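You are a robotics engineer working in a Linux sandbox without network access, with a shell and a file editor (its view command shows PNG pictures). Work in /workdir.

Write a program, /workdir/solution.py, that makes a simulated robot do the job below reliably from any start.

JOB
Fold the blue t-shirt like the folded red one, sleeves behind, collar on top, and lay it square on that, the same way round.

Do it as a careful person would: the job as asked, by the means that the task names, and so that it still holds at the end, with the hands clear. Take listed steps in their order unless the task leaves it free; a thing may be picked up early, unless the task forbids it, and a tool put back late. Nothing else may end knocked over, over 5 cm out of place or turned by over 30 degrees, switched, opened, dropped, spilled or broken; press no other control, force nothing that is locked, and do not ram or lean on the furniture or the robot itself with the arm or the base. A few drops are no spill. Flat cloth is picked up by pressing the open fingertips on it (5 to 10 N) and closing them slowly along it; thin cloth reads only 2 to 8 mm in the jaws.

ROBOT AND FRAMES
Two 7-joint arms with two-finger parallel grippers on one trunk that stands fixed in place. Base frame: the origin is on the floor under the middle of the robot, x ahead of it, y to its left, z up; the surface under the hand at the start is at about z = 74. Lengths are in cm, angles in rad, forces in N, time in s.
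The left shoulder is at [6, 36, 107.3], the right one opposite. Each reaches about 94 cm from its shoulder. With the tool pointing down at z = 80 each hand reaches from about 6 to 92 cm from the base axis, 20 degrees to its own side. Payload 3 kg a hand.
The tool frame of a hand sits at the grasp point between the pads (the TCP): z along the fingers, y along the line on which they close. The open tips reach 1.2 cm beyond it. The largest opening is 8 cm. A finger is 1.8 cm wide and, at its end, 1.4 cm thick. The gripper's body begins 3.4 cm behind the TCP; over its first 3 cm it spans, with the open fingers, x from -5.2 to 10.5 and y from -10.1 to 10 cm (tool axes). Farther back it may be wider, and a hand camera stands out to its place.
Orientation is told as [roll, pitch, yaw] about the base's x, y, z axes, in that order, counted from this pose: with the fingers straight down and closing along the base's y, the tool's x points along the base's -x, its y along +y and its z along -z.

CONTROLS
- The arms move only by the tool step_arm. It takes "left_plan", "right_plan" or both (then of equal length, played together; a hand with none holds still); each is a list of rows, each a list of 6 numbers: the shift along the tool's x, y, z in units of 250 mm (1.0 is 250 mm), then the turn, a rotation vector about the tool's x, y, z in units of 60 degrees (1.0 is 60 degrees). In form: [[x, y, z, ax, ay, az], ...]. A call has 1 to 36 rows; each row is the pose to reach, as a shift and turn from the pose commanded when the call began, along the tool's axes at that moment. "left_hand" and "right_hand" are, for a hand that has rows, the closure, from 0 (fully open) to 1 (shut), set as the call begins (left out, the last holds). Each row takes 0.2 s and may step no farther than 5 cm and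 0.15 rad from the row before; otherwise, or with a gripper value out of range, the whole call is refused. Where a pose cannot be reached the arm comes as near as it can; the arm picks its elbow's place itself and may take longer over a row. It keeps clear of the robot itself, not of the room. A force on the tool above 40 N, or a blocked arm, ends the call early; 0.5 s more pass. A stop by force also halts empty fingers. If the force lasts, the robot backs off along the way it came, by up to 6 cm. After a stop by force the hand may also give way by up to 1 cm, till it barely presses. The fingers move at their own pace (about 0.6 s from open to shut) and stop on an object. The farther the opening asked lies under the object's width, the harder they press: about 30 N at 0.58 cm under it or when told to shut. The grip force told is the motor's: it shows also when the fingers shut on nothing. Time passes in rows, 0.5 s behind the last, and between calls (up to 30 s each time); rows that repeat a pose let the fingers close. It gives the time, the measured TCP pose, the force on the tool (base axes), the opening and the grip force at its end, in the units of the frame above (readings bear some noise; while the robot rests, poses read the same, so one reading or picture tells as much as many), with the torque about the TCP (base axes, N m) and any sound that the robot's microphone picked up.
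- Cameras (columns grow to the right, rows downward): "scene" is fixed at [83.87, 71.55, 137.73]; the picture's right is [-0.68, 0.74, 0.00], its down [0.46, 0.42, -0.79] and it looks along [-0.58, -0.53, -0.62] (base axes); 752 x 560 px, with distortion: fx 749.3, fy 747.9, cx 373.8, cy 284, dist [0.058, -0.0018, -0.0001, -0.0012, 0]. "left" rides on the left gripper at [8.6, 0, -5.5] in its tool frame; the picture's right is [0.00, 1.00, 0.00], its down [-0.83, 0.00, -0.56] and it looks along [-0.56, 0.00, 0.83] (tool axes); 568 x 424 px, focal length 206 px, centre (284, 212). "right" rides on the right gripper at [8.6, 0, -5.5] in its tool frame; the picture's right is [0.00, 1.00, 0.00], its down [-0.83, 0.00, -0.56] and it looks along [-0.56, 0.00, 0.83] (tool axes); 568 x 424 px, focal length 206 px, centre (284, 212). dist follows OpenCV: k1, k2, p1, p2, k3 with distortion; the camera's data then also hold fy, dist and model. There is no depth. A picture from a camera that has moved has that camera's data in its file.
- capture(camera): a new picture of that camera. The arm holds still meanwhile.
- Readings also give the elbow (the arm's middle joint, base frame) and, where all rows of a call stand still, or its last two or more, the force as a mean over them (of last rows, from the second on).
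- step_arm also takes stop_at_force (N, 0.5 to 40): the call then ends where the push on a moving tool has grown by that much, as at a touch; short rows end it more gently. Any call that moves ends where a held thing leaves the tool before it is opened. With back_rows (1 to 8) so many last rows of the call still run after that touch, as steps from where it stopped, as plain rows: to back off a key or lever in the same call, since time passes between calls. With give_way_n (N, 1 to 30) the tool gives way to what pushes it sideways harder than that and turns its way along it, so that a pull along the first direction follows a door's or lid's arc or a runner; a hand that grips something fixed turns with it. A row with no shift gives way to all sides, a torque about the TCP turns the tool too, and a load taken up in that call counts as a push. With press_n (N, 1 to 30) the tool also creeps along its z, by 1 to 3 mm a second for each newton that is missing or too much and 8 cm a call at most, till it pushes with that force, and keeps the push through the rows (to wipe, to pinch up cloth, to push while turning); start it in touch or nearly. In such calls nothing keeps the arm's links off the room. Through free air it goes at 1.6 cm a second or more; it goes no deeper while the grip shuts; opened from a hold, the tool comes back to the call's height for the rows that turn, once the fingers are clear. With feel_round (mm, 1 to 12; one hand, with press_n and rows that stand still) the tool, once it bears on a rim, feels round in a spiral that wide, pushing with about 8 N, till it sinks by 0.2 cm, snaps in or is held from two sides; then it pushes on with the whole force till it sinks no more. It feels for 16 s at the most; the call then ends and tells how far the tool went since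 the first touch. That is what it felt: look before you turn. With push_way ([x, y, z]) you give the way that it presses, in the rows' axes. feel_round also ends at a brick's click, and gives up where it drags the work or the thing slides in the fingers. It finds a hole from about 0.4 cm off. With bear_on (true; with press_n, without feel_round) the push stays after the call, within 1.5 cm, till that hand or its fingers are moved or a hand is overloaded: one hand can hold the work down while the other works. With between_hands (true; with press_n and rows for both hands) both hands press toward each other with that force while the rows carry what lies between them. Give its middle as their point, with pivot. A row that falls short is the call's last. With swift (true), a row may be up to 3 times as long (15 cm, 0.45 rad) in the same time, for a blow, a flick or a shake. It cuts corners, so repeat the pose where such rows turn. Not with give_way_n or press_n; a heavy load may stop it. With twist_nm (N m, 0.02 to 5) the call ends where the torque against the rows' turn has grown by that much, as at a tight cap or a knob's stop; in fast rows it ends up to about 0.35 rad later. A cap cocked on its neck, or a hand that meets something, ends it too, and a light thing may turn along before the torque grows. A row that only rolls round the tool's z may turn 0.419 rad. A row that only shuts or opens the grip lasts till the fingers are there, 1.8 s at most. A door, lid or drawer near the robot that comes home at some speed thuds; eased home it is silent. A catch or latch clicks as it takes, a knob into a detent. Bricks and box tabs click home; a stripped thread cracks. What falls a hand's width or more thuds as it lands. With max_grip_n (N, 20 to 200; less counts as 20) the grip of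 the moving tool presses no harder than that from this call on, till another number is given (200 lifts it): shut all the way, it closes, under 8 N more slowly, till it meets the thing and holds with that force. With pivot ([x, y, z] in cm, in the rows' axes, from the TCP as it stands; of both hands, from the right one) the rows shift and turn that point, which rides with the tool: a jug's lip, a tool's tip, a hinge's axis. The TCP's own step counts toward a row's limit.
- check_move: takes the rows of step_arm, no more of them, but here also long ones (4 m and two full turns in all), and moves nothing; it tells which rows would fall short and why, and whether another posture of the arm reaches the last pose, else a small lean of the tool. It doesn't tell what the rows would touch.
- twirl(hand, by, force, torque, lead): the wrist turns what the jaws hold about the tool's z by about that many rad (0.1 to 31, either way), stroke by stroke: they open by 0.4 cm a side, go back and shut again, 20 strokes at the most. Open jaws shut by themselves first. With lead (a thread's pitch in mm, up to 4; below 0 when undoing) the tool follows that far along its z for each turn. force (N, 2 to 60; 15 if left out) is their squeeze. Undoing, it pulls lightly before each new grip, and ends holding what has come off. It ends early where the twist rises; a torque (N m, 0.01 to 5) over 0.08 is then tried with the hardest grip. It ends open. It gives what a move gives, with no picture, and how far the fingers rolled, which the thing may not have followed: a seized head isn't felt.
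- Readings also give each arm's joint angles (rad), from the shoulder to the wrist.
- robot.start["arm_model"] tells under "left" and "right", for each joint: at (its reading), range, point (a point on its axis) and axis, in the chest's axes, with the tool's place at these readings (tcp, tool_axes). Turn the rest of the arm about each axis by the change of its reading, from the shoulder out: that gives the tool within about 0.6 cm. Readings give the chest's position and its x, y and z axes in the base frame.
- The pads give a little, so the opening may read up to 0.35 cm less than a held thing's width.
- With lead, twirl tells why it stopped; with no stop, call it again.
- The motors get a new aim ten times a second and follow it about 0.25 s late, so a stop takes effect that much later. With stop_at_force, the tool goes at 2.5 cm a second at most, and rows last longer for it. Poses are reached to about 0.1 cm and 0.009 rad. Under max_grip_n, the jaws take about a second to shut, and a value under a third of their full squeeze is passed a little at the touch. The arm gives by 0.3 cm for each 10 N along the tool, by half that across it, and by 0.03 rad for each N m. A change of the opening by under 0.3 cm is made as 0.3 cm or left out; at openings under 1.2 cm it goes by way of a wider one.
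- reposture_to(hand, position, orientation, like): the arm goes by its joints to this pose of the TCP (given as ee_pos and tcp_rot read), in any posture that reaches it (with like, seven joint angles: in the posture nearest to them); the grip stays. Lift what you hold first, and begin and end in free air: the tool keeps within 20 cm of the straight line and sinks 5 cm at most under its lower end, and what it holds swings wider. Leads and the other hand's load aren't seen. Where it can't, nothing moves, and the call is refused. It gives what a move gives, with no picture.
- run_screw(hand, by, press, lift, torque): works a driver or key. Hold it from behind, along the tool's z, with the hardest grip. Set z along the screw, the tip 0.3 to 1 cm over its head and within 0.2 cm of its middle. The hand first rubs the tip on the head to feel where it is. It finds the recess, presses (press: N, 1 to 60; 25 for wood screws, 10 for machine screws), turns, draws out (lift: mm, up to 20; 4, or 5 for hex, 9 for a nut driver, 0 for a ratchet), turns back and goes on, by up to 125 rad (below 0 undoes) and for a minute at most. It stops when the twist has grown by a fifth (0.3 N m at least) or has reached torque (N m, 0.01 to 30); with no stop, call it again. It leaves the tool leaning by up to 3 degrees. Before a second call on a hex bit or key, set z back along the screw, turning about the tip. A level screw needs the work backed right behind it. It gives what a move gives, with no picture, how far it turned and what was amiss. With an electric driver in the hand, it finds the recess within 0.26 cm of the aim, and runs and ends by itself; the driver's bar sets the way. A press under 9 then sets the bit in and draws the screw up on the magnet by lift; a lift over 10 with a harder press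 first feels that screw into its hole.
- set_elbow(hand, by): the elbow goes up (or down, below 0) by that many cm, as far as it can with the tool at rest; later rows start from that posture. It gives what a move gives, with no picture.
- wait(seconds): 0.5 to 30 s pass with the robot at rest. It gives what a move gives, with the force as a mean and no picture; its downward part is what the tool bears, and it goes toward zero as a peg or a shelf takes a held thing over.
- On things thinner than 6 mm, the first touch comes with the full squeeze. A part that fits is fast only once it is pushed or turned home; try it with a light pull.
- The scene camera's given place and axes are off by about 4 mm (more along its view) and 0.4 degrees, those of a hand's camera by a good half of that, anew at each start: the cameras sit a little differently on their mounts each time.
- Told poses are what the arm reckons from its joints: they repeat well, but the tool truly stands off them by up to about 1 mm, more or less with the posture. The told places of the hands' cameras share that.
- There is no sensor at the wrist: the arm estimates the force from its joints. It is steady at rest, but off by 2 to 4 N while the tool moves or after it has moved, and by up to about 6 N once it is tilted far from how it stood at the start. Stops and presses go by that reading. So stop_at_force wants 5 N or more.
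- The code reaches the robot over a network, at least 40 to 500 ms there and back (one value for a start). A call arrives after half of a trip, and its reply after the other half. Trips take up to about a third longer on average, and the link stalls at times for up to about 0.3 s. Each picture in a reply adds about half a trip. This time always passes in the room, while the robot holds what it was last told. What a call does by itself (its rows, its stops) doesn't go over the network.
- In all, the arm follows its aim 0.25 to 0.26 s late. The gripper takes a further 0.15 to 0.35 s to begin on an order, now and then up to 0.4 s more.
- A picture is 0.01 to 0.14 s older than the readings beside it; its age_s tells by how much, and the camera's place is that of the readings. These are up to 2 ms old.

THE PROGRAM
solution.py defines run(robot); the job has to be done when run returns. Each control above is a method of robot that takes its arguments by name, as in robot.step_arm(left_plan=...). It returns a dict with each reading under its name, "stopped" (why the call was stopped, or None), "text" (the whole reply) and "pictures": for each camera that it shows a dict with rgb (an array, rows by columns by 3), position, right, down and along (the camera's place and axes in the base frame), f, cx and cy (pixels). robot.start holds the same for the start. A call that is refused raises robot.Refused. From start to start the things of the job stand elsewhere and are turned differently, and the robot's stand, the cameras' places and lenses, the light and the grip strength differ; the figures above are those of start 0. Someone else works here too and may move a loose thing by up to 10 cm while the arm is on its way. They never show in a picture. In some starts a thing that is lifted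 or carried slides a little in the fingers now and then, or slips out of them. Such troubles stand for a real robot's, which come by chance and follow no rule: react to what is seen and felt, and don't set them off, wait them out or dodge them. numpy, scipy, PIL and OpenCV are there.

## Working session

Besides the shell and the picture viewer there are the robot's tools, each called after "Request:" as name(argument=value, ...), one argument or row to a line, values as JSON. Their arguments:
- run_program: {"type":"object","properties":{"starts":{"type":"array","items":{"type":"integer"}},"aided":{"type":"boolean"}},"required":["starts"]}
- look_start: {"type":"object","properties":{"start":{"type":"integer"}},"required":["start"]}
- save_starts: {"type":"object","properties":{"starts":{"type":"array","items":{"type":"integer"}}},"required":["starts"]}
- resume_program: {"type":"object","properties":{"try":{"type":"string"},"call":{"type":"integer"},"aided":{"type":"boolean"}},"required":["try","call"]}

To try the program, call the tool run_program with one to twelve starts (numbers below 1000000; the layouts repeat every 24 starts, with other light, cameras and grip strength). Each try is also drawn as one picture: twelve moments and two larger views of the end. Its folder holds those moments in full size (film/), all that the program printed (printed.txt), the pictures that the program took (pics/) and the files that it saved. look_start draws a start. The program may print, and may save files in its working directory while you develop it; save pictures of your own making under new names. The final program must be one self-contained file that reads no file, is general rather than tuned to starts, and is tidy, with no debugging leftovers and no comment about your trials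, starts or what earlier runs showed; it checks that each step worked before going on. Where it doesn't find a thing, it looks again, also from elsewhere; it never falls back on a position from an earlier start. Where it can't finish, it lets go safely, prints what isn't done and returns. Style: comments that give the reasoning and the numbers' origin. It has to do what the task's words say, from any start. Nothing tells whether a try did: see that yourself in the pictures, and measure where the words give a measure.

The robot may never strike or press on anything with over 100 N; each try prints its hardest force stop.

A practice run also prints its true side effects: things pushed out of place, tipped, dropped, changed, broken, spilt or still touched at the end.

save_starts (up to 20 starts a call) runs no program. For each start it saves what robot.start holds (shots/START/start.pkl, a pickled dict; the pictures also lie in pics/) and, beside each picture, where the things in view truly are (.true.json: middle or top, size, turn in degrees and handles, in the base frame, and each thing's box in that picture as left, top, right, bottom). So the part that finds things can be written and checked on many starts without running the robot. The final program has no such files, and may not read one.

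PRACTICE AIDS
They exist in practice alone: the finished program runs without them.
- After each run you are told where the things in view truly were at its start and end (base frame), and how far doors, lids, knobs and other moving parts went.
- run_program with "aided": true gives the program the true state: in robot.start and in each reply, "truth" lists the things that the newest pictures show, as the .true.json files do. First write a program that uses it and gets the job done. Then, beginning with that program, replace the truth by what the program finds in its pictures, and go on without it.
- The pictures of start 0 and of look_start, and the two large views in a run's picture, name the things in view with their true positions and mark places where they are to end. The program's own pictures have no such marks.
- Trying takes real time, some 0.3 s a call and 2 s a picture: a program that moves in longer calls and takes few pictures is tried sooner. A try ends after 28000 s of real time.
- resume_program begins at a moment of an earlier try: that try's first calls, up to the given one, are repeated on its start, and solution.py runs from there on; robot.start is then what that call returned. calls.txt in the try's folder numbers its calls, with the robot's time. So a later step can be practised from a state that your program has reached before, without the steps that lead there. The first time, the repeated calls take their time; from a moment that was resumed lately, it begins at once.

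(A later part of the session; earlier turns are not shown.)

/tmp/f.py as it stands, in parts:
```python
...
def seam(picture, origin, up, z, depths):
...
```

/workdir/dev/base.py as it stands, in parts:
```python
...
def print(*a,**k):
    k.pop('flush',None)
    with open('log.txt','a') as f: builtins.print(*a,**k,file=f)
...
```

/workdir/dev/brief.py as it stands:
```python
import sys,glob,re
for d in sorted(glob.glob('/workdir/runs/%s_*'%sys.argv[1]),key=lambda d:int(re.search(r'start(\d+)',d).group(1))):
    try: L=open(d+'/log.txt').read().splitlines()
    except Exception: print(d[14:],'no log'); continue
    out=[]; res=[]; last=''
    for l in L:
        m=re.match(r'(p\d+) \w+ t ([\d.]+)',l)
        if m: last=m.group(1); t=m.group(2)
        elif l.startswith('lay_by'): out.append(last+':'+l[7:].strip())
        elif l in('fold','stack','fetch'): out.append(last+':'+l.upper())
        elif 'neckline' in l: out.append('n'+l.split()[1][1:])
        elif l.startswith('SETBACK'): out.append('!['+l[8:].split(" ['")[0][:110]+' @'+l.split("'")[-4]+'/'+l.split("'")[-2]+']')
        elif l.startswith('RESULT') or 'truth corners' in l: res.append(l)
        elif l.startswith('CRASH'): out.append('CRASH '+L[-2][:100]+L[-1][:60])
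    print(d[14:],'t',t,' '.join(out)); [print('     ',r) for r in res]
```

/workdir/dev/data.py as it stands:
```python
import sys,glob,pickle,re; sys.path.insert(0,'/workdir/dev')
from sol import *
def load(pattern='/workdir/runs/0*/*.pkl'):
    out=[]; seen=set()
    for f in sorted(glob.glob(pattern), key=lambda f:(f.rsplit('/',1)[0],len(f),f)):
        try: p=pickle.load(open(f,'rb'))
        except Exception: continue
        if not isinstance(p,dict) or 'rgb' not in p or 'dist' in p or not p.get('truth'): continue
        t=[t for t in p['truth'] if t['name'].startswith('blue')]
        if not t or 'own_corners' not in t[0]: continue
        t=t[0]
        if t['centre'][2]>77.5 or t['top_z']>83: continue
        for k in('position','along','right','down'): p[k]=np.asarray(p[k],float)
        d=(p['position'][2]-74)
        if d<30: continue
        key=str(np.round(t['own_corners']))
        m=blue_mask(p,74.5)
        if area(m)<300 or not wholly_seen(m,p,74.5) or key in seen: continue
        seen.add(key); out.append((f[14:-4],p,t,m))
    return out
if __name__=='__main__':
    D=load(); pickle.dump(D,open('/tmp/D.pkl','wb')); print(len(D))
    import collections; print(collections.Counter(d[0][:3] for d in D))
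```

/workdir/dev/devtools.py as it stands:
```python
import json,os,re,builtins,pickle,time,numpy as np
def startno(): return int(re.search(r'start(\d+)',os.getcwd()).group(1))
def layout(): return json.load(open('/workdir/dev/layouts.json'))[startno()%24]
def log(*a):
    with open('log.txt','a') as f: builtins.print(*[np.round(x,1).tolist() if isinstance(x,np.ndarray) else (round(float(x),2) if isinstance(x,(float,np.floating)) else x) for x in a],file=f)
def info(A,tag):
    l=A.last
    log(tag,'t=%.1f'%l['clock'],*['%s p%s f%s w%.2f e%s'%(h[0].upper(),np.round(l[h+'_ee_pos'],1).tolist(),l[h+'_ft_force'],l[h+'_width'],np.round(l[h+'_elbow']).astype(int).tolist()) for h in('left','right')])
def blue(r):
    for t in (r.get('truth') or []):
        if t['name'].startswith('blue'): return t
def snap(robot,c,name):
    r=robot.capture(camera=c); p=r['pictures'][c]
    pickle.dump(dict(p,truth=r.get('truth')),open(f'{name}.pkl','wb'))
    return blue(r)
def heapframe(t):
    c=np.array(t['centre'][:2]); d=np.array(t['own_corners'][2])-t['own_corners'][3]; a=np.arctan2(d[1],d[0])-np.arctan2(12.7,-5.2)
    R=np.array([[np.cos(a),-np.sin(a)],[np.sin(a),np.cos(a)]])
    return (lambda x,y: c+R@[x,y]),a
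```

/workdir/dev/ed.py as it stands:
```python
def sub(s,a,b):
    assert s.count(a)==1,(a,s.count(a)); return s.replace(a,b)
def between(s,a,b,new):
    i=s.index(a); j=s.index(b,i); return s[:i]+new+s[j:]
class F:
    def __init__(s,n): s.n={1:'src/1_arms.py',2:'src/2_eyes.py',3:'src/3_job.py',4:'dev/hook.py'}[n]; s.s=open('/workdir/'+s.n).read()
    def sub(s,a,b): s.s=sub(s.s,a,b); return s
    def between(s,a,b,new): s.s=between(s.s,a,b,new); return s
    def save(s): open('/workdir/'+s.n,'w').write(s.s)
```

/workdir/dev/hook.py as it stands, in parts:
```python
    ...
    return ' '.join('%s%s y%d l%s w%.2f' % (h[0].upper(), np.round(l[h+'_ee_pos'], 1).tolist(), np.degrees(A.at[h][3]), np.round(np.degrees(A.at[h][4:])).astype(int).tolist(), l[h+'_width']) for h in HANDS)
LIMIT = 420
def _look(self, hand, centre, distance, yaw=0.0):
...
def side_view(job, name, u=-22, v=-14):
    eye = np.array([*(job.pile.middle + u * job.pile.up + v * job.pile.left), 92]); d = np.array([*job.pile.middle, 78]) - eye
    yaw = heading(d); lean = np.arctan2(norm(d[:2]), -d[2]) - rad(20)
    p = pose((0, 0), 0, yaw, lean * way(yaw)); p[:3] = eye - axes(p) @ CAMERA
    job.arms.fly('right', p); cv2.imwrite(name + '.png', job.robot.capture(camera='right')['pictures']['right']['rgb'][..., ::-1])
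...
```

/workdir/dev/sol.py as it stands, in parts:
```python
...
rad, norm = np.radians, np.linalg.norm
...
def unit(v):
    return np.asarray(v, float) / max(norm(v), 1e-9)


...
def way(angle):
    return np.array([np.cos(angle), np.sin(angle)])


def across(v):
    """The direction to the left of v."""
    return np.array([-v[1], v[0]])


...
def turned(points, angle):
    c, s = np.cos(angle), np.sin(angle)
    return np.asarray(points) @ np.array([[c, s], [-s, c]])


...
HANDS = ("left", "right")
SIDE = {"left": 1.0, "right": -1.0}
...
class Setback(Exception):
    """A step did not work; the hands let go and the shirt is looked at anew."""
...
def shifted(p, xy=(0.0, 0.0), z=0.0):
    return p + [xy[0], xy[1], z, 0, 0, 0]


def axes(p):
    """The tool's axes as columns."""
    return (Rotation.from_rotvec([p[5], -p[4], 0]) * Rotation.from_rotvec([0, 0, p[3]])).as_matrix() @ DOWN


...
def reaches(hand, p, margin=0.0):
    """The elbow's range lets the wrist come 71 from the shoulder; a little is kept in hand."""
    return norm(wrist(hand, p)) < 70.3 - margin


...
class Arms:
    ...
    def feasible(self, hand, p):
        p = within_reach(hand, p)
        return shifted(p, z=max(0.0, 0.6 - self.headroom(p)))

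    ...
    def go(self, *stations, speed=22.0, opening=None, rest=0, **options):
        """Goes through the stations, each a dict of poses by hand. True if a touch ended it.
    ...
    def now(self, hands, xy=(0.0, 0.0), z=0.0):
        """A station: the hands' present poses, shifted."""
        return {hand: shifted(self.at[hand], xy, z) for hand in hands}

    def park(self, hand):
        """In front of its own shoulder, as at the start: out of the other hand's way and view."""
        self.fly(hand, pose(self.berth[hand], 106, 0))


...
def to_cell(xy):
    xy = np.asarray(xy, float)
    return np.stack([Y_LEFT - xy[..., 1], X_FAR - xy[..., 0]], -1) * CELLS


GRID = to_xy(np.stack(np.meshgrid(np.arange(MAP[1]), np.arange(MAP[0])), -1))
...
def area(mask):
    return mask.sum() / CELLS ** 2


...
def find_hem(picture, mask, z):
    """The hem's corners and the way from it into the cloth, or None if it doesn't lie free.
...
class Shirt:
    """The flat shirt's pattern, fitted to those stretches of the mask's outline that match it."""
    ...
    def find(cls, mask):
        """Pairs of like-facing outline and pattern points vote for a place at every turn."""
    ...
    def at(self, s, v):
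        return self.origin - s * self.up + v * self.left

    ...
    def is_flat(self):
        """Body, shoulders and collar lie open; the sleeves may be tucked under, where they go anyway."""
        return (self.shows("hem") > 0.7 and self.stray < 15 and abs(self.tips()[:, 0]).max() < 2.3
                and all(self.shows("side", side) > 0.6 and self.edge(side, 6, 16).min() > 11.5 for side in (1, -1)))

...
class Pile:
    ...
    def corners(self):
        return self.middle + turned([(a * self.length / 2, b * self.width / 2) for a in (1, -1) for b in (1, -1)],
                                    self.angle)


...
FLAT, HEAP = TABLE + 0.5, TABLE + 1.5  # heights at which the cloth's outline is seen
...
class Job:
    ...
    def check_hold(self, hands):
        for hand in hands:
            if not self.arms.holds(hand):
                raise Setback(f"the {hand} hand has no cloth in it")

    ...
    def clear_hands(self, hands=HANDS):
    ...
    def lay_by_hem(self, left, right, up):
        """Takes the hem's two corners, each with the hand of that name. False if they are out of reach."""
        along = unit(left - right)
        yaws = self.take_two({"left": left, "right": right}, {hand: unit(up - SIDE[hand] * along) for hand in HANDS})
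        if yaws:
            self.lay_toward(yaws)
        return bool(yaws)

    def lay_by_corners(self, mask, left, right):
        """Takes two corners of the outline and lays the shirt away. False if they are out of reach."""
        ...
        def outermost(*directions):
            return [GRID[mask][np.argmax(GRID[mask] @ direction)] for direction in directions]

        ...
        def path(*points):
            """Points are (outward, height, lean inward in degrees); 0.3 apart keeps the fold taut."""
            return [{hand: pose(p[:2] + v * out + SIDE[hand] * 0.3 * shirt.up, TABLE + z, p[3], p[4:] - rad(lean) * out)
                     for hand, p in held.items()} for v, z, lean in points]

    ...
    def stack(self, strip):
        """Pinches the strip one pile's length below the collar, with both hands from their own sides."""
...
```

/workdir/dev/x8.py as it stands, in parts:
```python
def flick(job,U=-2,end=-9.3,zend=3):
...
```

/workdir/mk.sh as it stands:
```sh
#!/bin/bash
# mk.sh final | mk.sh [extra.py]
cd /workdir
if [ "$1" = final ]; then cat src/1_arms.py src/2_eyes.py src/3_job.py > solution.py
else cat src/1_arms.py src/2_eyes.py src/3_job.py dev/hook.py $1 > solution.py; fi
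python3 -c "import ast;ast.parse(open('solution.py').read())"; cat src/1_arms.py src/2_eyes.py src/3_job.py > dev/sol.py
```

```bash
cd /workdir && python3 dev/data.py && cat > /tmp/t.py <<'E'
import sys,pickle; sys.path.insert(0,'/workdir/dev')
import sol; from sol import *
D=pickle.load(open('/tmp/D.pkl','rb'))
def cover(m,a,b,up):
    P=np.array([a+(b-a)*t+up*d for t in np.linspace(.05,.95,19) for d in np.arange(2,16,1.)]); c=np.round(to_cell(P)).astype(int); return m[c[:,1],c[:,0]].mean()
for name,p,t,m in D:
    if name[:3]<'034': continue
    if Shirt.find(m).is_flat(): continue
    h=find_hem(p,m,74.5); c=np.array(t['own_corners'])[:2,:2]
    P=GRID[m]; near=P[abs(P[:,0]-P[:,0].min()-7)<.5]; w=np.ptp(near[:,1])
    a,b=[P[np.argmax(P@d)] for d in ((-1,.8),(-1,-.8))]
    err=lambda a,b: min(max(norm(a-c[0]),norm(b-c[1])),max(norm(a-c[1]),norm(b-c[0])))
    if h:
        e=err(*h[:2]); cv=cover(m,*h)
        if e>4 or cv<.93: print(name,'HEM err %.0f cover %.2f'%(e,cv),h[2].round(1),'area %d'%area(m))
    else:
        cv=cover(m,a,b,across(unit(b-a)))
        if norm(a-b)>18 and cv>.8: print(name,'   none w %.0f area %d len %.0f cover %.2f err %.0f'%(w,area(m),norm(a-b),cv,err(a,b)))
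E
python3 /tmp/t.py
```

```text
451
Counter({'041': 106, '048': 100, '050': 77, '010': 49, '008': 25, '007': 19, '029': 12, '006': 11, '009': 10, '018': 9, '028': 7, '011': 5, '012': 5, '013': 5, '024': 4, '040': 3, '019': 2, '025': 2})
040_start5/p5    none w 24 area 1015 len 22 cover 1.00 err 6
041_start0/p28    none w 24 area 389 len 22 cover 0.80 err 6
041_start12/p9 HEM err 32 cover 0.95 [ 0.3 -1. ] area 1076
041_start12/p11    none w 24 area 919 len 22 cover 0.97 err 29
041_start12/p13    none w 18 area 592 len 21 cover 0.92 err 29
041_start12/p20    none w 27 area 744 len 22 cover 0.94 err 27
041_start12/p23    none w 24 area 691 len 29 cover 1.00 err 26
041_start14/p9    none w 19 area 548 len 27 cover 0.93 err 24
041_start14/p11    none w 38 area 606 len 39 cover 0.89 err 30
041_start14/p12    none w 35 area 731 len 30 cover 0.95 err 30
041_start14/p13    none w 25 area 900 len 22 cover 0.97 err 31
041_start14/p17    none w 25 area 571 len 22 cover 0.97 err 22
041_start14/p18 HEM err 1 cover 0.92 [ 0.3 -0.9] area 986
041_start14/p19    none w 26 area 791 len 22 cover 0.97 err 23
041_start14/p21    none w 28 area 706 len 32 cover 0.96 err 22
041_start14/p24    none w 29 area 493 len 22 cover 0.82 err 23
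041_start18/p10    none w 29 area 569 len 28 cover 0.98 err 28
041_start18/p11    none w 36 area 608 len 36 cover 0.96 err 32
041_start18/p12 HEM err 1 cover 0.93 [ 0.3 -0.9] area 988
041_start18/p13    none w 27 area 830 len 31 cover 0.95 err 28
041_start18/p14    none w 20 area 820 len 35 cover 0.97 err 35
041_start18/p27    none w 17 area 500 len 29 cover 0.82 err 20
041_start19/p9 HEM err 27 cover 0.97 [-1.  -0.1] area 565
041_start19/p13    none w 24 area 1007 len 22 cover 1.00 err 5
041_start2/p6    none w 17 area 510 len 20 cover 0.96 err 9
041_start2/p11 HEM err 34 cover 0.94 [ 0.3 -1. ] area 1011
041_start2/p22    none w 23 area 686 len 21 cover 1.00 err 27
041_start2/p26    none w 23 area 996 len 22 cover 1.00 err 5
041_start20/p10    none w 19 area 568 len 22 cover 0.97 err 27
041_start20/p12    none w 24 area 795 len 30 cover 0.95 err 29
041_start20/p16 HEM err 1 cover 0.89 [0.7 0.7] area 599
041_start20/p21    none w 19 area 431 len 21 cover 0.82 err 2
041_start20/p24    none w 17 area 607 len 21 cover 1.00 err 24
041_start20/p25 HEM err 12 cover 0.95 [0.2 1. ] area 717
041_start21/p6    none w 22 area 363 len 21 cover 0.84 err 25
041_start21/p9 HEM err 3 cover 0.86 [ 0.4 -0.9] area 701
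041_start21/p11    none w 24 area 913 len 22 cover 0.95 err 32
041_start21/p13    none w 24 area 667 len 21 cover 1.00 err 24
041_start21/p16 HEM err 1 cover 0.91 [ 0.5 -0.9] area 879
041_start21/p17    none w 25 area 817 len 31 cover 0.96 err 28
041_start21/p18    none w 24 area 808 len 31 cover 0.96 err 27
041_start21/p20    none w 32 area 688 len 31 cover 0.94 err 23
041_start23/p9    none w 24 area 1014 len 22 cover 1.00 err 7
041_start23/p11    none w 24 area 933 len 22 cover 0.97 err 33
041_start23/p15    none w 24 area 1063 len 23 cover 1.00 err 6
041_start7/p9    none w 19 area 652 len 20 cover 0.99 err 28
041_start7/p10    none w 28 area 1029 len 24 cover 1.00 err 8
041_start7/p16    none w 24 area 1000 len 22 cover 1.00 err 6
041_start8/p6    none w 16 area 539 len 22 cover 0.97 err 9
048_start0/p14    none w 32 area 691 len 30 cover 0.98 err 14
048_start1/p6    none w 17 area 510 len 20 cover 0.96 err 11
048_start1/p15    none w 26 area 776 len 32 cover 0.95 err 24
048_start1/p20    none w 20 area 768 len 22 cover 0.93 err 31
048_start1/p24 HEM err 39 cover 0.97 [-1.  -0.2] area 1013
048_start12/p9    none w 24 area 1067 len 23 cover 1.00 err 7
048_start12/p21    none w 36 area 675 len 33 cover 0.90 err 33
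048_start12/p22    none w 32 area 704 len 31 cover 0.98 err 23
048_start14/p9 HEM err 34 cover 0.92 [ 0.3 -1. ] area 1023
048_start18/p6    none w 26 area 544 len 21 cover 1.00 err 15
048_start18/p15    none w 24 area 808 len 22 cover 0.95 err 30
048_start18/p19    none w 23 area 1004 len 22 cover 1.00 err 6
048_start2/p6    none w 26 area 517 len 22 cover 0.94 err 20
048_start2/p9    none w 30 area 1306 len 27 cover 1.00 err 1
048_start2/p10    none w 24 area 1068 len 21 cover 0.98 err 29
048_start2/p14    none w 21 area 805 len 22 cover 0.96 err 29
048_start2/p18    none w 23 area 974 len 22 cover 1.00 err 6
048_start21/p9    none w 23 area 1055 len 22 cover 1.00 err 5
048_start21/p18 HEM err 1 cover 0.75 [0.5 0.9] area 654
048_start23/p6    none w 29 area 617 len 30 cover 0.95 err 17
048_start23/p17    none w 23 area 1012 len 23 cover 1.00 err 7
048_start3/p9 HEM err 33 cover 0.93 [ 0.3 -1. ] area 1055
048_start3/p18    none w 29 area 617 len 23 cover 0.98 err 23
048_start3/p25 HEM err 4 cover 1.00 [1. 0.] area 1257
048_start3/p26 HEM err 5 cover 1.00 [ 1. -0.] area 1234
048_start5/p9 HEM err 33 cover 0.94 [ 0.3 -1. ] area 1042
048_start7/p6    none w 16 area 548 len 22 cover 0.94 err 13
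048_start7/p15    none w 28 area 848 len 32 cover 0.93 err 31
048_start9/p9    none w 23 area 1039 len 22 cover 1.00 err 6
050_start0/p9    none w 24 area 1041 len 22 cover 1.00 err 6
050_start1/p6 HEM err 11 cover 1.00 [1.  0.3] area 565
050_start1/p7    none w 41 area 855 len 46 cover 0.86 err 34
050_start1/p8    none w 31 area 1123 len 28 cover 0.96 err 7
050_start1/p9    none w 24 area 865 len 22 cover 0.95 err 26
050_start1/p13 HEM err 39 cover 0.93 [-1.  -0.2] area 1014
050_start11/p9    none w 23 area 1030 len 22 cover 1.00 err 6
050_start12/p8 HEM err 8 cover 1.00 [ 0.9 -0.5] area 749
050_start12/p9 HEM err 9 cover 1.00 [1. 0.] area 1063
050_start12/p16    none w 24 area 1038 len 23 cover 1.00 err 5
050_start18/p6    none w 17 area 531 len 19 cover 0.98 err 13
050_start18/p11    none w 22 area 971 len 21 cover 1.00 err 6
050_start2/p6    none w 17 area 481 len 21 cover 0.92 err 8
050_start2/p9    none w 23 area 822 len 21 cover 0.94 err 28
050_start2/p13    none w 23 area 980 len 21 cover 1.00 err 5
050_start21/p7    none w 22 area 764 len 20 cover 1.00 err 5
050_start21/p14    none w 18 area 731 len 22 cover 0.94 err 31
050_start21/p15    none w 30 area 973 len 28 cover 0.95 err 2
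050_start21/p16    none w 14 area 878 len 32 cover 0.96 err 27
050_start21/p17    none w 26 area 854 len 23 cover 1.00 err 2
050_start23/p6    none w 28 area 539 len 23 cover 1.00 err 14
050_start23/p8 HEM err 27 cover 0.96 [-0. -1.] area 1013
050_start23/p9    none w 23 area 816 len 22 cover 0.94 err 31
050_start23/p13    none w 23 area 1017 len 22 cover 1.00 err 6
050_start24/p11 HEM err 7 cover 1.00 [ 1. -0.] area 1104
050_start3/p6    none w 26 area 527 len 21 cover 0.92 err 14
050_start3/p11    none w 24 area 1042 len 23 cover 1.00 err 4
050_start42/p9    none w 24 area 1059 len 22 cover 1.00 err 7
050_start7/p6 HEM err 6 cover 0.90 [0.8 0.6] area 579
050_start7/p7    none w 46 area 982 len 48 cover 0.88 err 32
050_start7/p8 HEM err 6 cover 0.98 [ 1.  -0.1] area 1216
050_start7/p9 HEM err 5 cover 0.98 [1. 0.] area 1309
050_start7/p10 HEM err 33 cover 0.92 [ 0.2 -1. ] area 1314
050_start7/p15 HEM err 3 cover 0.64 [ 0.8 -0.6] area 504
050_start7/p17    none w 22 area 586 len 23 cover 0.90 err 25
```

```bash
cd /workdir && cat > /tmp/e.py <<'E'
import sys; sys.path.insert(0,'/workdir/dev')
from ed import F
f=F(1)
f.between('''    def rows(self''','''    def go(self''','''    def leg(self, hand, a, goal):
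        """The way from pose a to the goal, as a function of the share gone."""
        if norm(goal[:3] - a[:3]) < 2.5:  # a short step, as in a pinch, is made as it is asked
            return lambda t: a + (goal - a) * t
        b, off = self.feasible(hand, goal), a - self.feasible(hand, a)
        return lambda t: self.feasible(hand, a + (b - a) * t) + (1 - t) * off

    def rows(self, ways, speed):
        """Cuts the hands' ways into equally many rows of 0.2 s, within the limits of a row."""
        most_shift, most_turn = (14.9, 0.43) if speed > 24 else (4.95, 0.14)
        rows = {hand: [self.at[hand]] for hand in ways}
        for goals in zip(*ways.values()):
            legs = {hand: self.leg(hand, rows[hand][-1], goal) for hand, goal in zip(ways, goals)}
            count = max(max(norm(step[:3]) / (0.2 * speed), 1.03 * norm(step[3:]) / most_turn)
                        for step in (leg(1) - leg(0) for leg in legs.values()))
            count = max(1, int(np.ceil(count - 1e-6)))
            for n in range(count, count + 20):
                cut = {hand: [leg(t) for t in np.linspace(0, 1, n + 1)] for hand, leg in legs.items()}
                if all(Rotation.from_matrix(axes(p).T @ axes(q)).magnitude() < most_turn + 0.005
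                       and norm(q[:3] - p[:3]) < most_shift for poses in cut.values() for p, q in zip(poses, poses[1:])):
                    break
            for hand in ways:
                rows[hand] += cut[hand][1:]
        return {hand: r[1:] for hand, r in rows.items()}

''').save()
f=F(2)
f.sub('''                         - 0.05 * abs(length - 29.5))
''','''                         - 0.05 * abs(length - 29.5) - 0.4 * max(facing[inner, 1].mean(), 0))
''').sub('''    inside it or ends in two right angles. Either will do: a blurred picture hides the seam.
''','''    inside it or ends in two right angles. Either will do: a blurred picture hides the seam.
    A stretch on the left needs more: that is where a side lies when the left hand held a sleeve.
''').save()
f=F(3)
f.sub('''        if abs(turn) > rad(110) or any(p is None for p in poses.values()):
''','''        # Far to the left, the right hand would crowd the left elbow into the wall.
        if abs(turn) > rad(110) or corners["right"][1] > self.wall - 28 or any(p is None for p in poses.values()):
''')
f.between('''        hem = find_hem(self.picture, mask, FLAT)
''','''        # Held by a sleeve and the opposite''','''        hem = find_hem(self.picture, mask, FLAT) if area(mask) > 620 else None  # the open shirt covers 1400
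        xs, ys = GRID[mask].T
        if not hem and area(mask) > 850 and 26 < np.ptp(ys[abs(xs - xs.min() - 7) < 0.5]) < 36:
            hem = (*outermost((-1, 0.8), (-1, -0.8)), way(0))  # as broad as the hem, with a corner turned in
        if hem:
            (right, left), up = sorted(hem[:2], key=lambda corner: corner @ (0.5, 1)), hem[2]
            along = unit(left - right)
            # A lay by the hem that turns the shirt over leaves the hem turned up; the sleeves are better then.
            if along @ across(up) > 0 and self.lay_by_hem(left, right, up):
                return True
            if (self.lay_by_corners(mask, *outermost(0.7 * up + along, 0.7 * up - along))
                    or self.lay_by_hem(left, right, up) or self.lay_by_hem(right, left, up)):
                return True
''')
f.between('''    def clear_hands(''','''                    arms.park(hand)
                    break''','''    def clear_hands(self, hands=HANDS):
        """Opens and parks the hands; the nearer one first and sideways, from under the other's forearm."""
        arms = self.arms
        for hand in sorted(hands, key=lambda hand: arms.at[hand][0]):
            for _ in range(2):  # a blocked arm gets free by way of its elbow
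                try:
                    arms.go(arms.now([hand]), opening=5, rest=3)
                    rise, aside = max(0.0, 86 - arms.at[hand][2]), np.clip(arms.berth[hand][1] - arms.at[hand][1], -10, 10)
                    arms.go(arms.now([hand], z=rise / 2), arms.now([hand], (0, aside), rise))
''')
f.between('''    def lay_on_pile(self):''','''    def stack(''','''    def flick(self):
        """Throws the hanging ends to the pile's far end, which the left hand cannot reach.

        They land 1.5 beyond the hands and 0.8 of the run-up further. The run-up lasts about half
        the cloth's period (0.75 s), and the drop comes as the swing is widest. All stays short of
        full stretch, where the arm is too slow to keep time.
        """
        over, half = self.over_pile, self.pile.length / 2
        far = next((u for u in np.arange(9, -9, -0.25) if reaches("left", over(u, 20, 1)["left"], 1.3)), None)
        if far is None:
            raise Setback("the pile is out of the left hand's reach")
        vigour = min((half + 1.5 - far) / 0.8, 20) / 20
        self.arms.go(over(far - 20 * vigour, 26, 1 - 0.9 * vigour), speed=16, rest=5)
        self.check_hold(HANDS)
        self.arms.go(over(far - 8 * vigour, 26 - vigour, 1 - 0.45 * vigour), over(far, 26 + 3 * vigour, 1),
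                     over(far, 19 - 3 * vigour, 1), over(far - 5 + 3 * vigour, 13 - 6 * vigour, 0.8), speed=74)

    def lay_on_pile(self):
        """Brings the hanging ends down at the pile's far end and draws the fold back to the near one.

        Cloth can be drawn over the pile but not pushed, so the ends have to land a little too far out.
        """
        arms, over, half = self.arms, self.over_pile, self.pile.length / 2
        if reaches("left", over(half, 22, 1)["left"]):
            arms.go(over(half, 26, 0.7), speed=16, rest=4)
            self.check_hold(HANDS)
            arms.go(*[over(half - back, z, 0.7) for back, z in ((0, 21), (2, 18), (6, 15), (11, 11.5), (16, 7))], speed=12)
        else:
            self.flick()
        # The fold comes to lie 2.4 behind the TCP.
        arms.go(over(3.5 - half, 4.2, 0.5), over(2.4 - half, 3, 0.5), speed=8)
        self.check_hold(HANDS)
        arms.go(*[{hand: shifted(arms.at[hand], SIDE[hand] * apart * self.pile.left - back * self.pile.up, z) for hand in HANDS}
                  for back, apart, z in ((0, 0, 0), (0, 0, 0), (1.5, 0, 0), (3, 0, 0.5), (4, 1, 3), (4, 3, 7), (4, 9, 11))],
                opening=5)

''')
f.save()
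E
python3 /tmp/e.py; cat > dev/x13.py <<'E'
FLICKS = dict(
  W1=((22, 26, .1), (9, 25, .55), (0, 29, 1), (0, 15, 1), (1, 7, .9)),
  W2=((20, 26, .1), (8, 25, .55), (0, 26, 1), (0, 12, 1), (2, 7, .8)),
  W3=((22, 23.5, .1), (10, 22.5, .5), (0, 26, 1), (0, 12, 1), (2, 7, .8)),
  W4=((20, 26, .1), (10, 25, .5), (0, 30, 1), (0, 16, 1), (2, 7, .8)),
)
_fl = Job.flick
def _measure(self, name):
    arms, pile = self.arms, self.pile
    r = self.robot.capture(camera='left'); tr = blue(r)
    f = lambda q: np.c_[turned(np.atleast_2d(q)[:, :2] - pile.middle, -pile.angle), np.atleast_2d(q)[:, 2]]
    log('FLICK', name, *(['neck', f(tr['neck'])[0], 'hem', f(tr['own_corners'])[:2, 0]] if tr else []), 'w', arms.last['left_width'], arms.last['right_width'])
def _fl2(self):
    global LIMIT
    LIMIT = 1e9
    arms, over, pile = self.arms, self.over_pile, self.pile
    far = next(u for u in np.arange(9, -9, -0.25) if reaches("left", over(u, 20, 1)["left"], 1.3))
    if far < -2.4:
        for name, V in FLICKS.items():
            arms.go(over(far - V[0][0], V[0][1], V[0][2]), speed=16, rest=5)
            arms.go(*[over(far - b, z, s) for b, z, s in V[1:]], speed=74)
            _measure(self, name); arms.go(over(far, 27, .7), speed=14)
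    _fl(self); _measure(self, 'own far %.1f' % far)
Job.flick = _fl2
_in2 = Job.inspect
def _in3(self):
    _in2(self); side_view(self, 'w0', 6, -26); return []
Job.inspect = _in3
E
sed -i 's/^LIMIT = 420/LIMIT = 340/' dev/hook.py; ./mk.sh dev/x13.py
```

```text
(no output)
```

Request:
run_program(
  starts=[25,27,29,31,33,35,36,44,45,47,66,90],
  aided=true,
)

```text
start 25: the program ran to its end; ended at 332 s after 126 calls; force stops 0; side effects: none; picture: runs/053_start25/film.png
truly, at the start (base frame, cm): blue t-shirt middle [60.5, 14.6, 76.8], its own corners (two of the hem, then the upper outer ends) [[57.2, 10.6, 74.2], [57.8, 16.8, 74.2], [53.6, 17.8, 75.0], [63.6, 8.4, 74.1]], the middle of its top edge [65.8, 17.9, 75.5], 20% lying open; folded red t-shirt middle [63.4, -27.6, 77.1], turned -103.0 degrees; folded cream t-shirt middle [64.3, -27.7, 75.0], turned -105.0 degrees
truly, at the end (base frame, cm): blue t-shirt middle [62.7, -27.4, 79.7], its own corners (two of the hem, then the upper outer ends) [[73.0, -25.0, 78.3], [68.0, -29.9, 78.9], [66.9, -27.2, 79.7], [66.4, -29.7, 80.3]], the middle of its top edge [74.4, -29.5, 78.3], 27% lying open; folded red t-shirt middle [63.3, -27.6, 77.1], turned -103.0 degrees; folded cream t-shirt middle [64.3, -27.7, 75.0], turned -105.0 degrees; ink cartridge box middle [52.8, -67.0, 76.4], turned -6.0 degrees; small power bank middle [38.8, -68.0, 75.1], turned -85.0 degrees
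Done: the blue shirt lies folded on the red one.

start 27: the program ran to its end; ended at 213 s after 98 calls; force stops 0; side effects: none; picture: runs/053_start27/film.png
truly, at the start (base frame, cm): blue t-shirt middle [63.0, 0.8, 76.8], its own corners (two of the hem, then the upper outer ends) [[60.0, -3.5, 74.2], [60.0, 2.7, 74.2], [55.8, 3.4, 75.0], [66.5, -5.1, 74.1]], the middle of its top edge [67.9, 4.5, 75.5], 21% lying open; folded red t-shirt middle [58.6, -35.3, 77.1], turned -109.0 degrees; folded cream t-shirt middle [59.5, -35.1, 75.0], turned -112.0 degrees
truly, at the end (base frame, cm): blue t-shirt middle [58.3, -35.3, 79.7], its own corners (two of the hem, then the upper outer ends) [[68.7, -34.4, 78.9], [63.7, -37.9, 79.9], [64.9, -35.3, 79.1], [62.7, -39.6, 80.4]], the middle of its top edge [69.0, -38.9, 78.3], 28% lying open; folded red t-shirt middle [58.6, -35.3, 77.1], turned -109.0 degrees; folded cream t-shirt middle [59.5, -35.1, 75.0], turned -112.0 degrees
Done: the blue shirt lies folded on the red one.

start 29: the program ran to its end; ended at 236 s after 98 calls; force stops 0; side effects: none; picture: runs/053_start29/film.png
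truly, at the start (base frame, cm): blue t-shirt middle [69.5, 9.6, 76.8], its own corners (two of the hem, then the upper outer ends) [[65.8, 6.0, 74.2], [67.0, 12.0, 74.2], [62.9, 13.4, 75.0], [72.0, 3.1, 74.1]], the middle of its top edge [75.0, 12.4, 75.5], 20% lying open; folded red t-shirt middle [73.7, -31.2, 77.1], turned -88.0 degrees; folded cream t-shirt middle [74.7, -30.7, 75.0], turned -90.0 degrees
truly, at the end (base frame, cm): blue t-shirt middle [72.9, -31.0, 79.5], its own corners (two of the hem, then the upper outer ends) [[81.9, -28.9, 78.8], [82.1, -33.7, 78.7], [78.6, -29.2, 79.8], [76.8, -33.3, 79.4]], the middle of its top edge [84.5, -30.5, 78.3], 26% lying open; folded red t-shirt middle [73.7, -31.2, 77.1], turned -88.0 degrees
Done: the blue shirt lies folded on the red one.

start 31: the program ran to its end; ended at 354 s after 153 calls; force stops 0; side effects: none; picture: runs/053_start31/film.png
truly, at the start (base frame, cm): blue t-shirt middle [66.7, -0.3, 76.8], its own corners (two of the hem, then the upper outer ends) [[62.9, -3.8, 74.2], [64.2, 2.2, 74.2], [60.2, 3.7, 75.0], [69.0, -6.8, 74.1]], the middle of its top edge [72.3, 2.4, 75.5], 20% lying open; folded red t-shirt middle [65.9, -38.1, 77.1], turned -88.0 degrees; folded cream t-shirt middle [66.9, -37.6, 75.0], turned -90.0 degrees
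truly, at the end (base frame, cm): blue t-shirt middle [65.3, -38.4, 79.4], its own corners (two of the hem, then the upper outer ends) [[73.6, -32.2, 79.2], [73.2, -40.9, 78.9], [71.7, -36.5, 78.8], [71.6, -40.1, 79.9]], the middle of its top edge [77.0, -39.1, 78.4], 29% lying open; folded red t-shirt middle [65.9, -38.1, 77.1], turned -88.0 degrees; folded cream t-shirt middle [66.9, -37.6, 75.0], turned -90.0 degrees
Done: the blue shirt lies folded on the red one.

start 33: the program ran to its end; ended at 221 s after 98 calls; force stops 0; side effects: none; picture: runs/053_start33/film.png
truly, at the start (base frame, cm): blue t-shirt middle [65.0, 3.7, 76.8], its own corners (two of the hem, then the upper outer ends) [[60.1, 2.1, 74.2], [63.8, 7.0, 74.2], [60.8, 10.1, 75.0], [64.3, -3.2, 74.1]], the middle of its top edge [71.2, 3.7, 75.5], 20% lying open; folded red t-shirt middle [68.3, -34.4, 77.1], turned -64.0 degrees; folded cream t-shirt middle [69.0, -33.9, 75.0], turned -66.0 degrees
truly, at the end (base frame, cm): blue t-shirt middle [67.5, -34.8, 79.8], its own corners (two of the hem, then the upper outer ends) [[75.2, -28.9, 79.1], [75.5, -34.0, 80.4], [72.9, -32.8, 80.5], [71.7, -35.3, 80.4]], the middle of its top edge [77.3, -29.9, 78.8], 25% lying open; folded red t-shirt middle [68.3, -34.4, 77.1], turned -64.0 degrees; folded cream t-shirt middle [69.0, -33.9, 75.0], turned -66.0 degrees
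Done: the blue shirt lies folded on the red one.

start 35: the program ran to its end; ended at 214 s after 98 calls; force stops 0; side effects: none; picture: runs/053_start35/film.png
truly, at the start (base frame, cm): blue t-shirt middle [64.8, 3.3, 76.8], its own corners (two of the hem, then the upper outer ends) [[62.5, -1.3, 74.2], [61.6, 4.8, 74.2], [57.3, 4.8, 75.0], [69.2, -2.0, 74.1]], the middle of its top edge [69.1, 7.8, 75.5], 20% lying open; folded red t-shirt middle [64.7, -31.8, 77.1], turned -116.0 degrees; folded cream t-shirt middle [65.6, -31.4, 75.0], turned -119.0 degrees
truly, at the end (base frame, cm): blue t-shirt middle [63.9, -31.9, 79.5], its own corners (two of the hem, then the upper outer ends) [[75.4, -32.0, 79.0], [69.9, -39.2, 79.4], [71.1, -32.2, 78.8], [64.8, -35.8, 79.8]], the middle of its top edge [73.9, -37.2, 78.3], 27% lying open; folded red t-shirt middle [64.7, -31.8, 77.1], turned -116.0 degrees; folded cream t-shirt middle [65.6, -31.4, 75.0], turned -119.0 degrees
Done: the blue shirt lies folded on the red one.

start 36: the program ran to its end; ended at 276 s after 123 calls; force stops 0; side effects: none; picture: runs/053_start36/film.png
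truly, at the start (base frame, cm): blue t-shirt middle [66.1, -3.3, 76.8], its own corners (two of the hem, then the upper outer ends) [[61.9, -6.2, 74.2], [64.1, -0.5, 74.2], [60.3, 1.6, 75.0], [67.4, -10.1, 74.1]], the middle of its top edge [72.1, -1.5, 75.5], 20% lying open; folded red t-shirt middle [74.7, -28.1, 77.1], turned -112.0 degrees; folded cream t-shirt middle [75.6, -27.6, 75.0], turned -115.0 degrees
truly, at the end (base frame, cm): blue t-shirt middle [73.9, -27.7, 79.5], its own corners (two of the hem, then the upper outer ends) [[82.9, -25.6, 79.7], [79.8, -32.4, 79.2], [80.5, -27.0, 78.7], [75.6, -31.8, 80.2]], the middle of its top edge [85.0, -32.8, 78.4], 28% lying open; folded red t-shirt middle [74.7, -28.1, 77.1], turned -112.0 degrees
Setback: an arm fell short
Done: the blue shirt lies folded on the red one.

start 44: the program ran to its end; ended at 322 s after 142 calls; force stops 0; side effects: none; picture: runs/053_start44/film.png
truly, at the start (base frame, cm): blue t-shirt middle [67.3, 4.5, 76.8], its own corners (two of the hem, then the upper outer ends) [[62.7, 2.3, 74.2], [65.7, 7.6, 74.2], [62.3, 10.3, 75.0], [67.5, -2.4, 74.1]], the middle of its top edge [73.5, 5.4, 75.6], 20% lying open; folded red t-shirt middle [74.9, -25.9, 77.1], turned -94.0 degrees; folded cream t-shirt middle [75.9, -26.0, 75.0], turned -96.0 degrees
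truly, at the end (base frame, cm): blue t-shirt middle [74.3, -25.7, 79.7], its own corners (two of the hem, then the upper outer ends) [[80.4, -23.8, 79.4], [81.4, -28.4, 78.9], [80.8, -26.5, 78.9], [79.7, -24.4, 79.1]], the middle of its top edge [86.5, -26.3, 79.9], 27% lying open
Done: the blue shirt lies folded on the red one.

start 45: the program ran to its end; ended at 334 s after 141 calls; force stops 0; side effects: none; picture: runs/053_start45/film.png
truly, at the start (base frame, cm): blue t-shirt middle [64.7, 4.0, 76.8], its own corners (two of the hem, then the upper outer ends) [[60.4, 1.3, 74.2], [62.8, 7.0, 74.2], [59.1, 9.3, 75.0], [65.8, -2.8, 74.1]], the middle of its top edge [70.8, 5.6, 75.5], 20% lying open; folded red t-shirt middle [69.5, -20.2, 77.1], turned -110.0 degrees; folded cream t-shirt middle [70.4, -19.9, 75.0], turned -112.0 degrees
truly, at the end (base frame, cm): blue t-shirt middle [69.4, -19.8, 79.8], its own corners (two of the hem, then the upper outer ends) [[80.7, -18.0, 78.3], [76.3, -25.8, 78.5], [75.0, -15.5, 80.0], [71.9, -23.2, 80.1]], the middle of its top edge [79.8, -24.3, 78.3], 25% lying open; folded red t-shirt middle [69.5, -20.2, 77.1], turned -110.0 degrees; folded cream t-shirt middle [70.4, -19.9, 75.0], turned -112.0 degrees
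Done: the blue shirt lies folded on the red one.

start 47: the program ran to its end; ended at 279 s after 112 calls; force stops 0; side effects: none; picture: runs/053_start47/film.png
truly, at the start (base frame, cm): blue t-shirt middle [72.4, 11.5, 76.8], its own corners (two of the hem, then the upper outer ends) [[67.6, 9.7, 74.2], [71.1, 14.7, 74.2], [67.9, 17.7, 75.0], [72.0, 4.6, 74.1]], the middle of its top edge [78.6, 11.8, 75.5], 20% lying open; folded red t-shirt middle [78.7, -26.3, 77.1], turned -87.0 degrees; folded cream t-shirt middle [79.9, -25.8, 75.0], turned -89.0 degrees
truly, at the end (base frame, cm): blue t-shirt middle [77.9, -26.0, 79.6], its own corners (two of the hem, then the upper outer ends) [[86.4, -23.1, 79.7], [86.6, -29.9, 78.8], [83.2, -22.8, 79.3], [82.8, -27.9, 79.3]], the middle of its top edge [89.2, -25.2, 78.4], 26% lying open
Done: the blue shirt lies folded on the red one.

start 66: the program ran to its end; ended at 250 s after 114 calls; force stops 0; side effects: none; picture: runs/053_start66/film.png
truly, at the start (base frame, cm): blue t-shirt middle [68.0, 3.1, 76.8], its own corners (two of the hem, then the upper outer ends) [[63.2, 1.2, 74.2], [66.6, 6.4, 74.2], [63.4, 9.3, 75.0], [67.8, -3.7, 74.1]], the middle of its top edge [74.2, 3.7, 75.5], 20% lying open; folded red t-shirt middle [71.6, -36.1, 77.1], turned -103.0 degrees; folded cream t-shirt middle [72.6, -36.1, 75.0], turned -106.0 degrees
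truly, at the end (base frame, cm): blue t-shirt middle [70.1, -36.1, 79.6], its own corners (two of the hem, then the upper outer ends) [[80.8, -34.5, 78.6], [76.1, -39.2, 78.6], [78.2, -36.7, 78.4], [73.8, -38.3, 79.9]], the middle of its top edge [82.1, -40.2, 78.4], 27% lying open; folded red t-shirt middle [71.6, -36.1, 77.1], turned -103.0 degrees; folded cream t-shirt middle [72.6, -36.1, 75.0], turned -106.0 degrees
Done: the blue shirt lies folded on the red one.

start 90: the program ran to its end; ended at 259 s after 114 calls; force stops 0; side effects: none; picture: runs/053_start90/film.png
truly, at the start (base frame, cm): blue t-shirt middle [68.0, 3.1, 76.8], its own corners (two of the hem, then the upper outer ends) [[63.2, 1.2, 74.2], [66.6, 6.4, 74.2], [63.4, 9.3, 75.0], [67.8, -3.7, 74.1]], the middle of its top edge [74.2, 3.7, 75.5], 20% lying open; folded red t-shirt middle [71.6, -36.1, 77.1], turned -103.0 degrees; folded cream t-shirt middle [72.6, -36.1, 75.0], turned -106.0 degrees
truly, at the end (base frame, cm): blue t-shirt middle [69.6, -35.9, 79.8], its own corners (two of the hem, then the upper outer ends) [[81.2, -31.1, 78.8], [76.4, -38.4, 78.5], [71.5, -41.0, 79.1], [73.7, -38.9, 80.5]], the middle of its top edge [81.1, -39.6, 78.4], 26% lying open; folded red t-shirt middle [71.6, -36.1, 77.1], turned -103.0 degrees; folded cream t-shirt middle [72.6, -36.1, 75.0], turned -106.0 degrees
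Done: the blue shirt lies folded on the red one.
```

```bash
cd /workdir && python3 dev/brief.py 053; for d in runs/053_*; do echo $d $(grep -A3 "^stack" $d/log.txt | grep pinch | grep -o "w0[.0-9]*"); grep FLICK $d/log.txt; done; python3 dev/sheet.py 053 end "cols=6,S=9,half=16,z=79.2"
```

```text
053_start25 t 316.2 p4:ends p6:corners p7:corners p8:hem n.063 p10:FOLD p12:STACK n.120
      RESULT [] u -11.43 11.61 v -9.27 9.9 w [17.7, 18.7, 18.7] fill 0.91 red 0.0
        truth corners [[-10.3, -8.9], [10.4, -7.3], [9.4, 10.1], [-10.5, 8.0]] own [[8.9, 4.7], [5.1, -1.2], [3.4, 1.2], [3.5, -1.3]] neck [[11.2, 0.6]] top 82.5
053_start27 t 198.7 p4:ends p6:hem n.071 p8:FOLD p10:STACK n.129
      RESULT [] u -11.51 11.89 v -10.48 9.68 w [17.5, 19.1, 19.8] fill 0.89 red 0.0
        truth corners [[-10.2, -7.9], [9.8, -10.5], [10.2, 9.1], [-10.0, 7.8]] own [[9.3, 4.1], [5.7, -0.8], [6.0, 2.1], [5.3, -2.7]] neck [[11.0, -0.0]] top 82.0
053_start29 t 221.2 p4:ends p6:hem n.092 p8:FOLD p10:STACK n.096
      RESULT [] u -11.48 11.48 v -9.12 9.6 w [17.8, 17.9, 18.5] fill 0.92 red 0.0
        truth corners [[-10.3, 8.5], [-10.5, -8.1], [10.6, -8.6], [8.9, 9.9]] own [[8.3, 2.0], [8.3, -2.8], [5.0, 1.8], [3.0, -2.2]] neck [[10.8, 0.3]] top 81.7
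053_start31 t 340.9 p4:ends p6:hem p7:corners n.016 p9:hem p9:ends p11:hem n.072 p13:FOLD p15:STACK n.111
      RESULT [] u -12.01 11.38 v -11.02 10.19 w [18.3, 19.8, 21.1] fill 0.87 red 0.0
        truth corners [[-10.7, 8.1], [-10.7, -8.4], [9.9, -10.9], [9.4, 9.6]] own [[7.9, 5.6], [7.2, -3.1], [5.9, 1.4], [5.6, -2.2]] neck [[11.1, -1.4]] top 81.4
053_start33 t 207.0 p4:ends p6:hem n.077 p8:FOLD p10:STACK n.108
      RESULT [] u -11.9 10.88 v -8.62 8.82 w [16.4, 17.0, 17.4] fill 0.92 red 0.0
        truth corners [[-10.5, 7.4], [-9.8, -7.8], [10.2, -7.9], [9.8, 8.0]] own [[8.6, 1.9], [6.6, -2.8], [4.8, -0.6], [2.7, -2.3]] neck [[10.1, 0.1]] top 83.0
053_start35 t 200.8 p4:ends p6:hem n.096 p8:FOLD p10:STACK n.106
      RESULT [] u -11.64 11.17 v -10.79 8.78 w [17.2, 18.4, 19.3] fill 0.89 red 0.0
        truth corners [[-10.9, -7.8], [9.2, -10.8], [10.2, 8.1], [-9.3, 8.9]] own [[9.7, 4.5], [7.9, -4.4], [5.9, 2.4], [1.8, -3.6]] neck [[10.6, -0.8]] top 81.7
053_start36 t 264.2 p4:ends ![an arm fell short @hang/go] p7:ends p9:hem n.086 p11:FOLD p13:STACK n.069
      RESULT [] u -11.92 11.93 v -10.21 9.17 w [17.6, 18.5, 19.3] fill 0.9 red 0.0
        truth corners [[-10.8, -8.0], [10.0, -10.2], [10.6, 7.9], [-10.7, 8.7]] own [[6.7, 5.4], [6.3, -2.1], [5.0, 3.2], [2.2, -3.1]] neck [[11.3, -0.5]] top 81.8
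053_start44 t 308.4 p4:ends p6:corners p7:corners p7:hem p8:corners p9:hem n.101 p11:FOLD p13:STACK n.030
      RESULT ['its collar does not show in the middle'] u -11.44 11.74 v -8.82 8.62 w [16.8, 16.8, 17.2] fill 0.92 red 0.0
        truth corners [[-10.8, -8.1], [10.4, -8.4], [11.3, 7.0], [-10.6, 8.1]] own [[5.3, 2.5], [6.7, -2.0], [5.9, -0.2], [4.7, 1.8]] neck [[11.6, 0.4]] top 82.6
053_start45 t 321.1 p4:ends p6:corners p7:hem p8:corners p9:hem n.089 p11:FOLD p13:STACK n.099
      RESULT [] u -10.95 11.81 v -8.62 9.01 w [15.8, 16.8, 17.6] fill 0.9 red 0.0
        truth corners [[-9.7, -7.2], [11.1, -7.6], [10.0, 8.8], [-10.0, 7.5]] own [[9.8, 5.9], [8.3, -2.9], [3.6, 6.3], [3.3, -2.0]] neck [[11.1, -0.3]] top 82.2
053_start47 t 263.6 p4:ends p6:corners p7:hem n.088 p9:FOLD p11:STACK n.094
      RESULT [] u -11.43 11.49 v -8.89 9.61 w [16.8, 17.5, 18.3] fill 0.9 red 0.0
        truth corners [[-10.8, 7.9], [-10.6, -7.4], [10.0, -8.0], [10.1, 9.3]] own [[7.9, 2.8], [7.7, -4.0], [4.7, 3.3], [4.0, -1.8]] neck [[10.5, 0.5]] top 81.5
053_start66 t 235.7 p4:ends p6:hem n.080 p8:FOLD p10:STACK n.046
      RESULT [] u -13.09 11.66 v -10.3 8.7 w [16.1, 17.9, 18.0] fill 0.83 red 0.0
        truth corners [[-12.0, -7.1], [7.7, -10.6], [11.3, 6.5], [-9.8, 8.5]] own [[8.6, 3.6], [5.1, -2.0], [6.6, 0.9], [2.6, -1.6]] neck [[11.2, -1.6]] top 82.4
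053_start90 t 244.5 p4:ends p6:hem n.088 p8:FOLD p10:STACK n.100
      RESULT [] u -13.1 10.51 v -9.33 9.08 w [17.2, 17.9, 18.4] fill 0.9 red 0.0
        truth corners [[-11.0, -8.5], [9.2, -9.1], [8.9, 8.6], [-9.8, 8.0]] own [[8.2, 7.0], [5.2, -1.2], [1.0, -4.8], [2.7, -2.3]] neck [[10.0, -1.3]] top 82.4
runs/053_start25 w0.70 w0.70
FLICK own far 9.0 neck [16.8, 0.7, 74.2] hem [12.7, 11.5] w 0.65 0.68
runs/053_start27 w0.62 w0.70
FLICK own far 5.5 neck [15.1, 0.4, 74.2] hem [12.4, 9.7] w 0.6 0.62
runs/053_start29 w0.80 w0.84
FLICK own far -1.5 neck [12.3, -0.9, 76.2] hem [9.3, 8.9] w 0.76 0.8
runs/053_start31 w0.76 w0.76
FLICK own far -2.2 neck [12.2, -1.8, 76.2] hem [9.1, 7.7] w 0.69 0.73
runs/053_start33 w0.68 w0.65
FLICK own far -1.8 neck [12.1, 0.3, 76.4] hem [8.9, 7.7] w 0.65 0.65
runs/053_start35 w0.81 w0.72
FLICK own far 2.8 neck [12.8, -0.5, 75.0] hem [12.5, 10.6] w 0.72 0.69
runs/053_start36 w0.68 w0.68
FLICK own far -1.8 neck [12.4, -0.4, 76.1] hem [8.3, 7.1] w 0.65 0.68
runs/053_start44 w0.84 w0.72
FLICK own far 1.5 neck [14.9, -0.1, 75.4] hem [9.4, 9.6] w 0.78 0.69
runs/053_start45 w0.68 w0.78
FLICK own far 8.0 neck [15.9, -0.8, 74.2] hem [12.4, 12.1] w 0.62 0.73
runs/053_start47 w0.69 w0.69
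FLICK own far -2.2 neck [12.2, 0.6, 76.8] hem [8.9, 8.4] w 0.63 0.69
runs/053_start66 w0.68 w0.71
FLICK W1 neck [10.2, -0.7, 78.3] hem [5.0, 3.0] w 0.65 0.68
FLICK W2 neck [11.8, -1.3, 77.5] hem [8.5, 5.6] w 0.65 0.68
FLICK W3 neck [10.3, 0.3, 78.3] hem [5.7, 2.5] w 0.61 0.68
FLICK W4 neck [10.3, -0.3, 78.3] hem [6.5, 2.7] w 0.61 0.68
FLICK own far -5.0 neck [11.5, -1.3, 77.9] hem [8.7, 5.0] w 0.61 0.68
runs/053_start90 w0.59 w0.71
FLICK W1 neck [9.9, -0.5, 79.1] hem [6.2, 3.0] w 0.56 0.68
FLICK W2 neck [11.4, -0.8, 78.1] hem [8.4, 5.4] w 0.53 0.68
FLICK W3 neck [9.6, -0.2, 78.7] hem [6.2, 3.7] w 0.5 0.68
FLICK W4 neck [8.6, -0.4, 78.4] hem [5.9, 3.0] w 0.5 0.68
FLICK own far -5.2 neck [9.9, -1.4, 78.5] hem [8.0, 4.9] w 0.47 0.68
```

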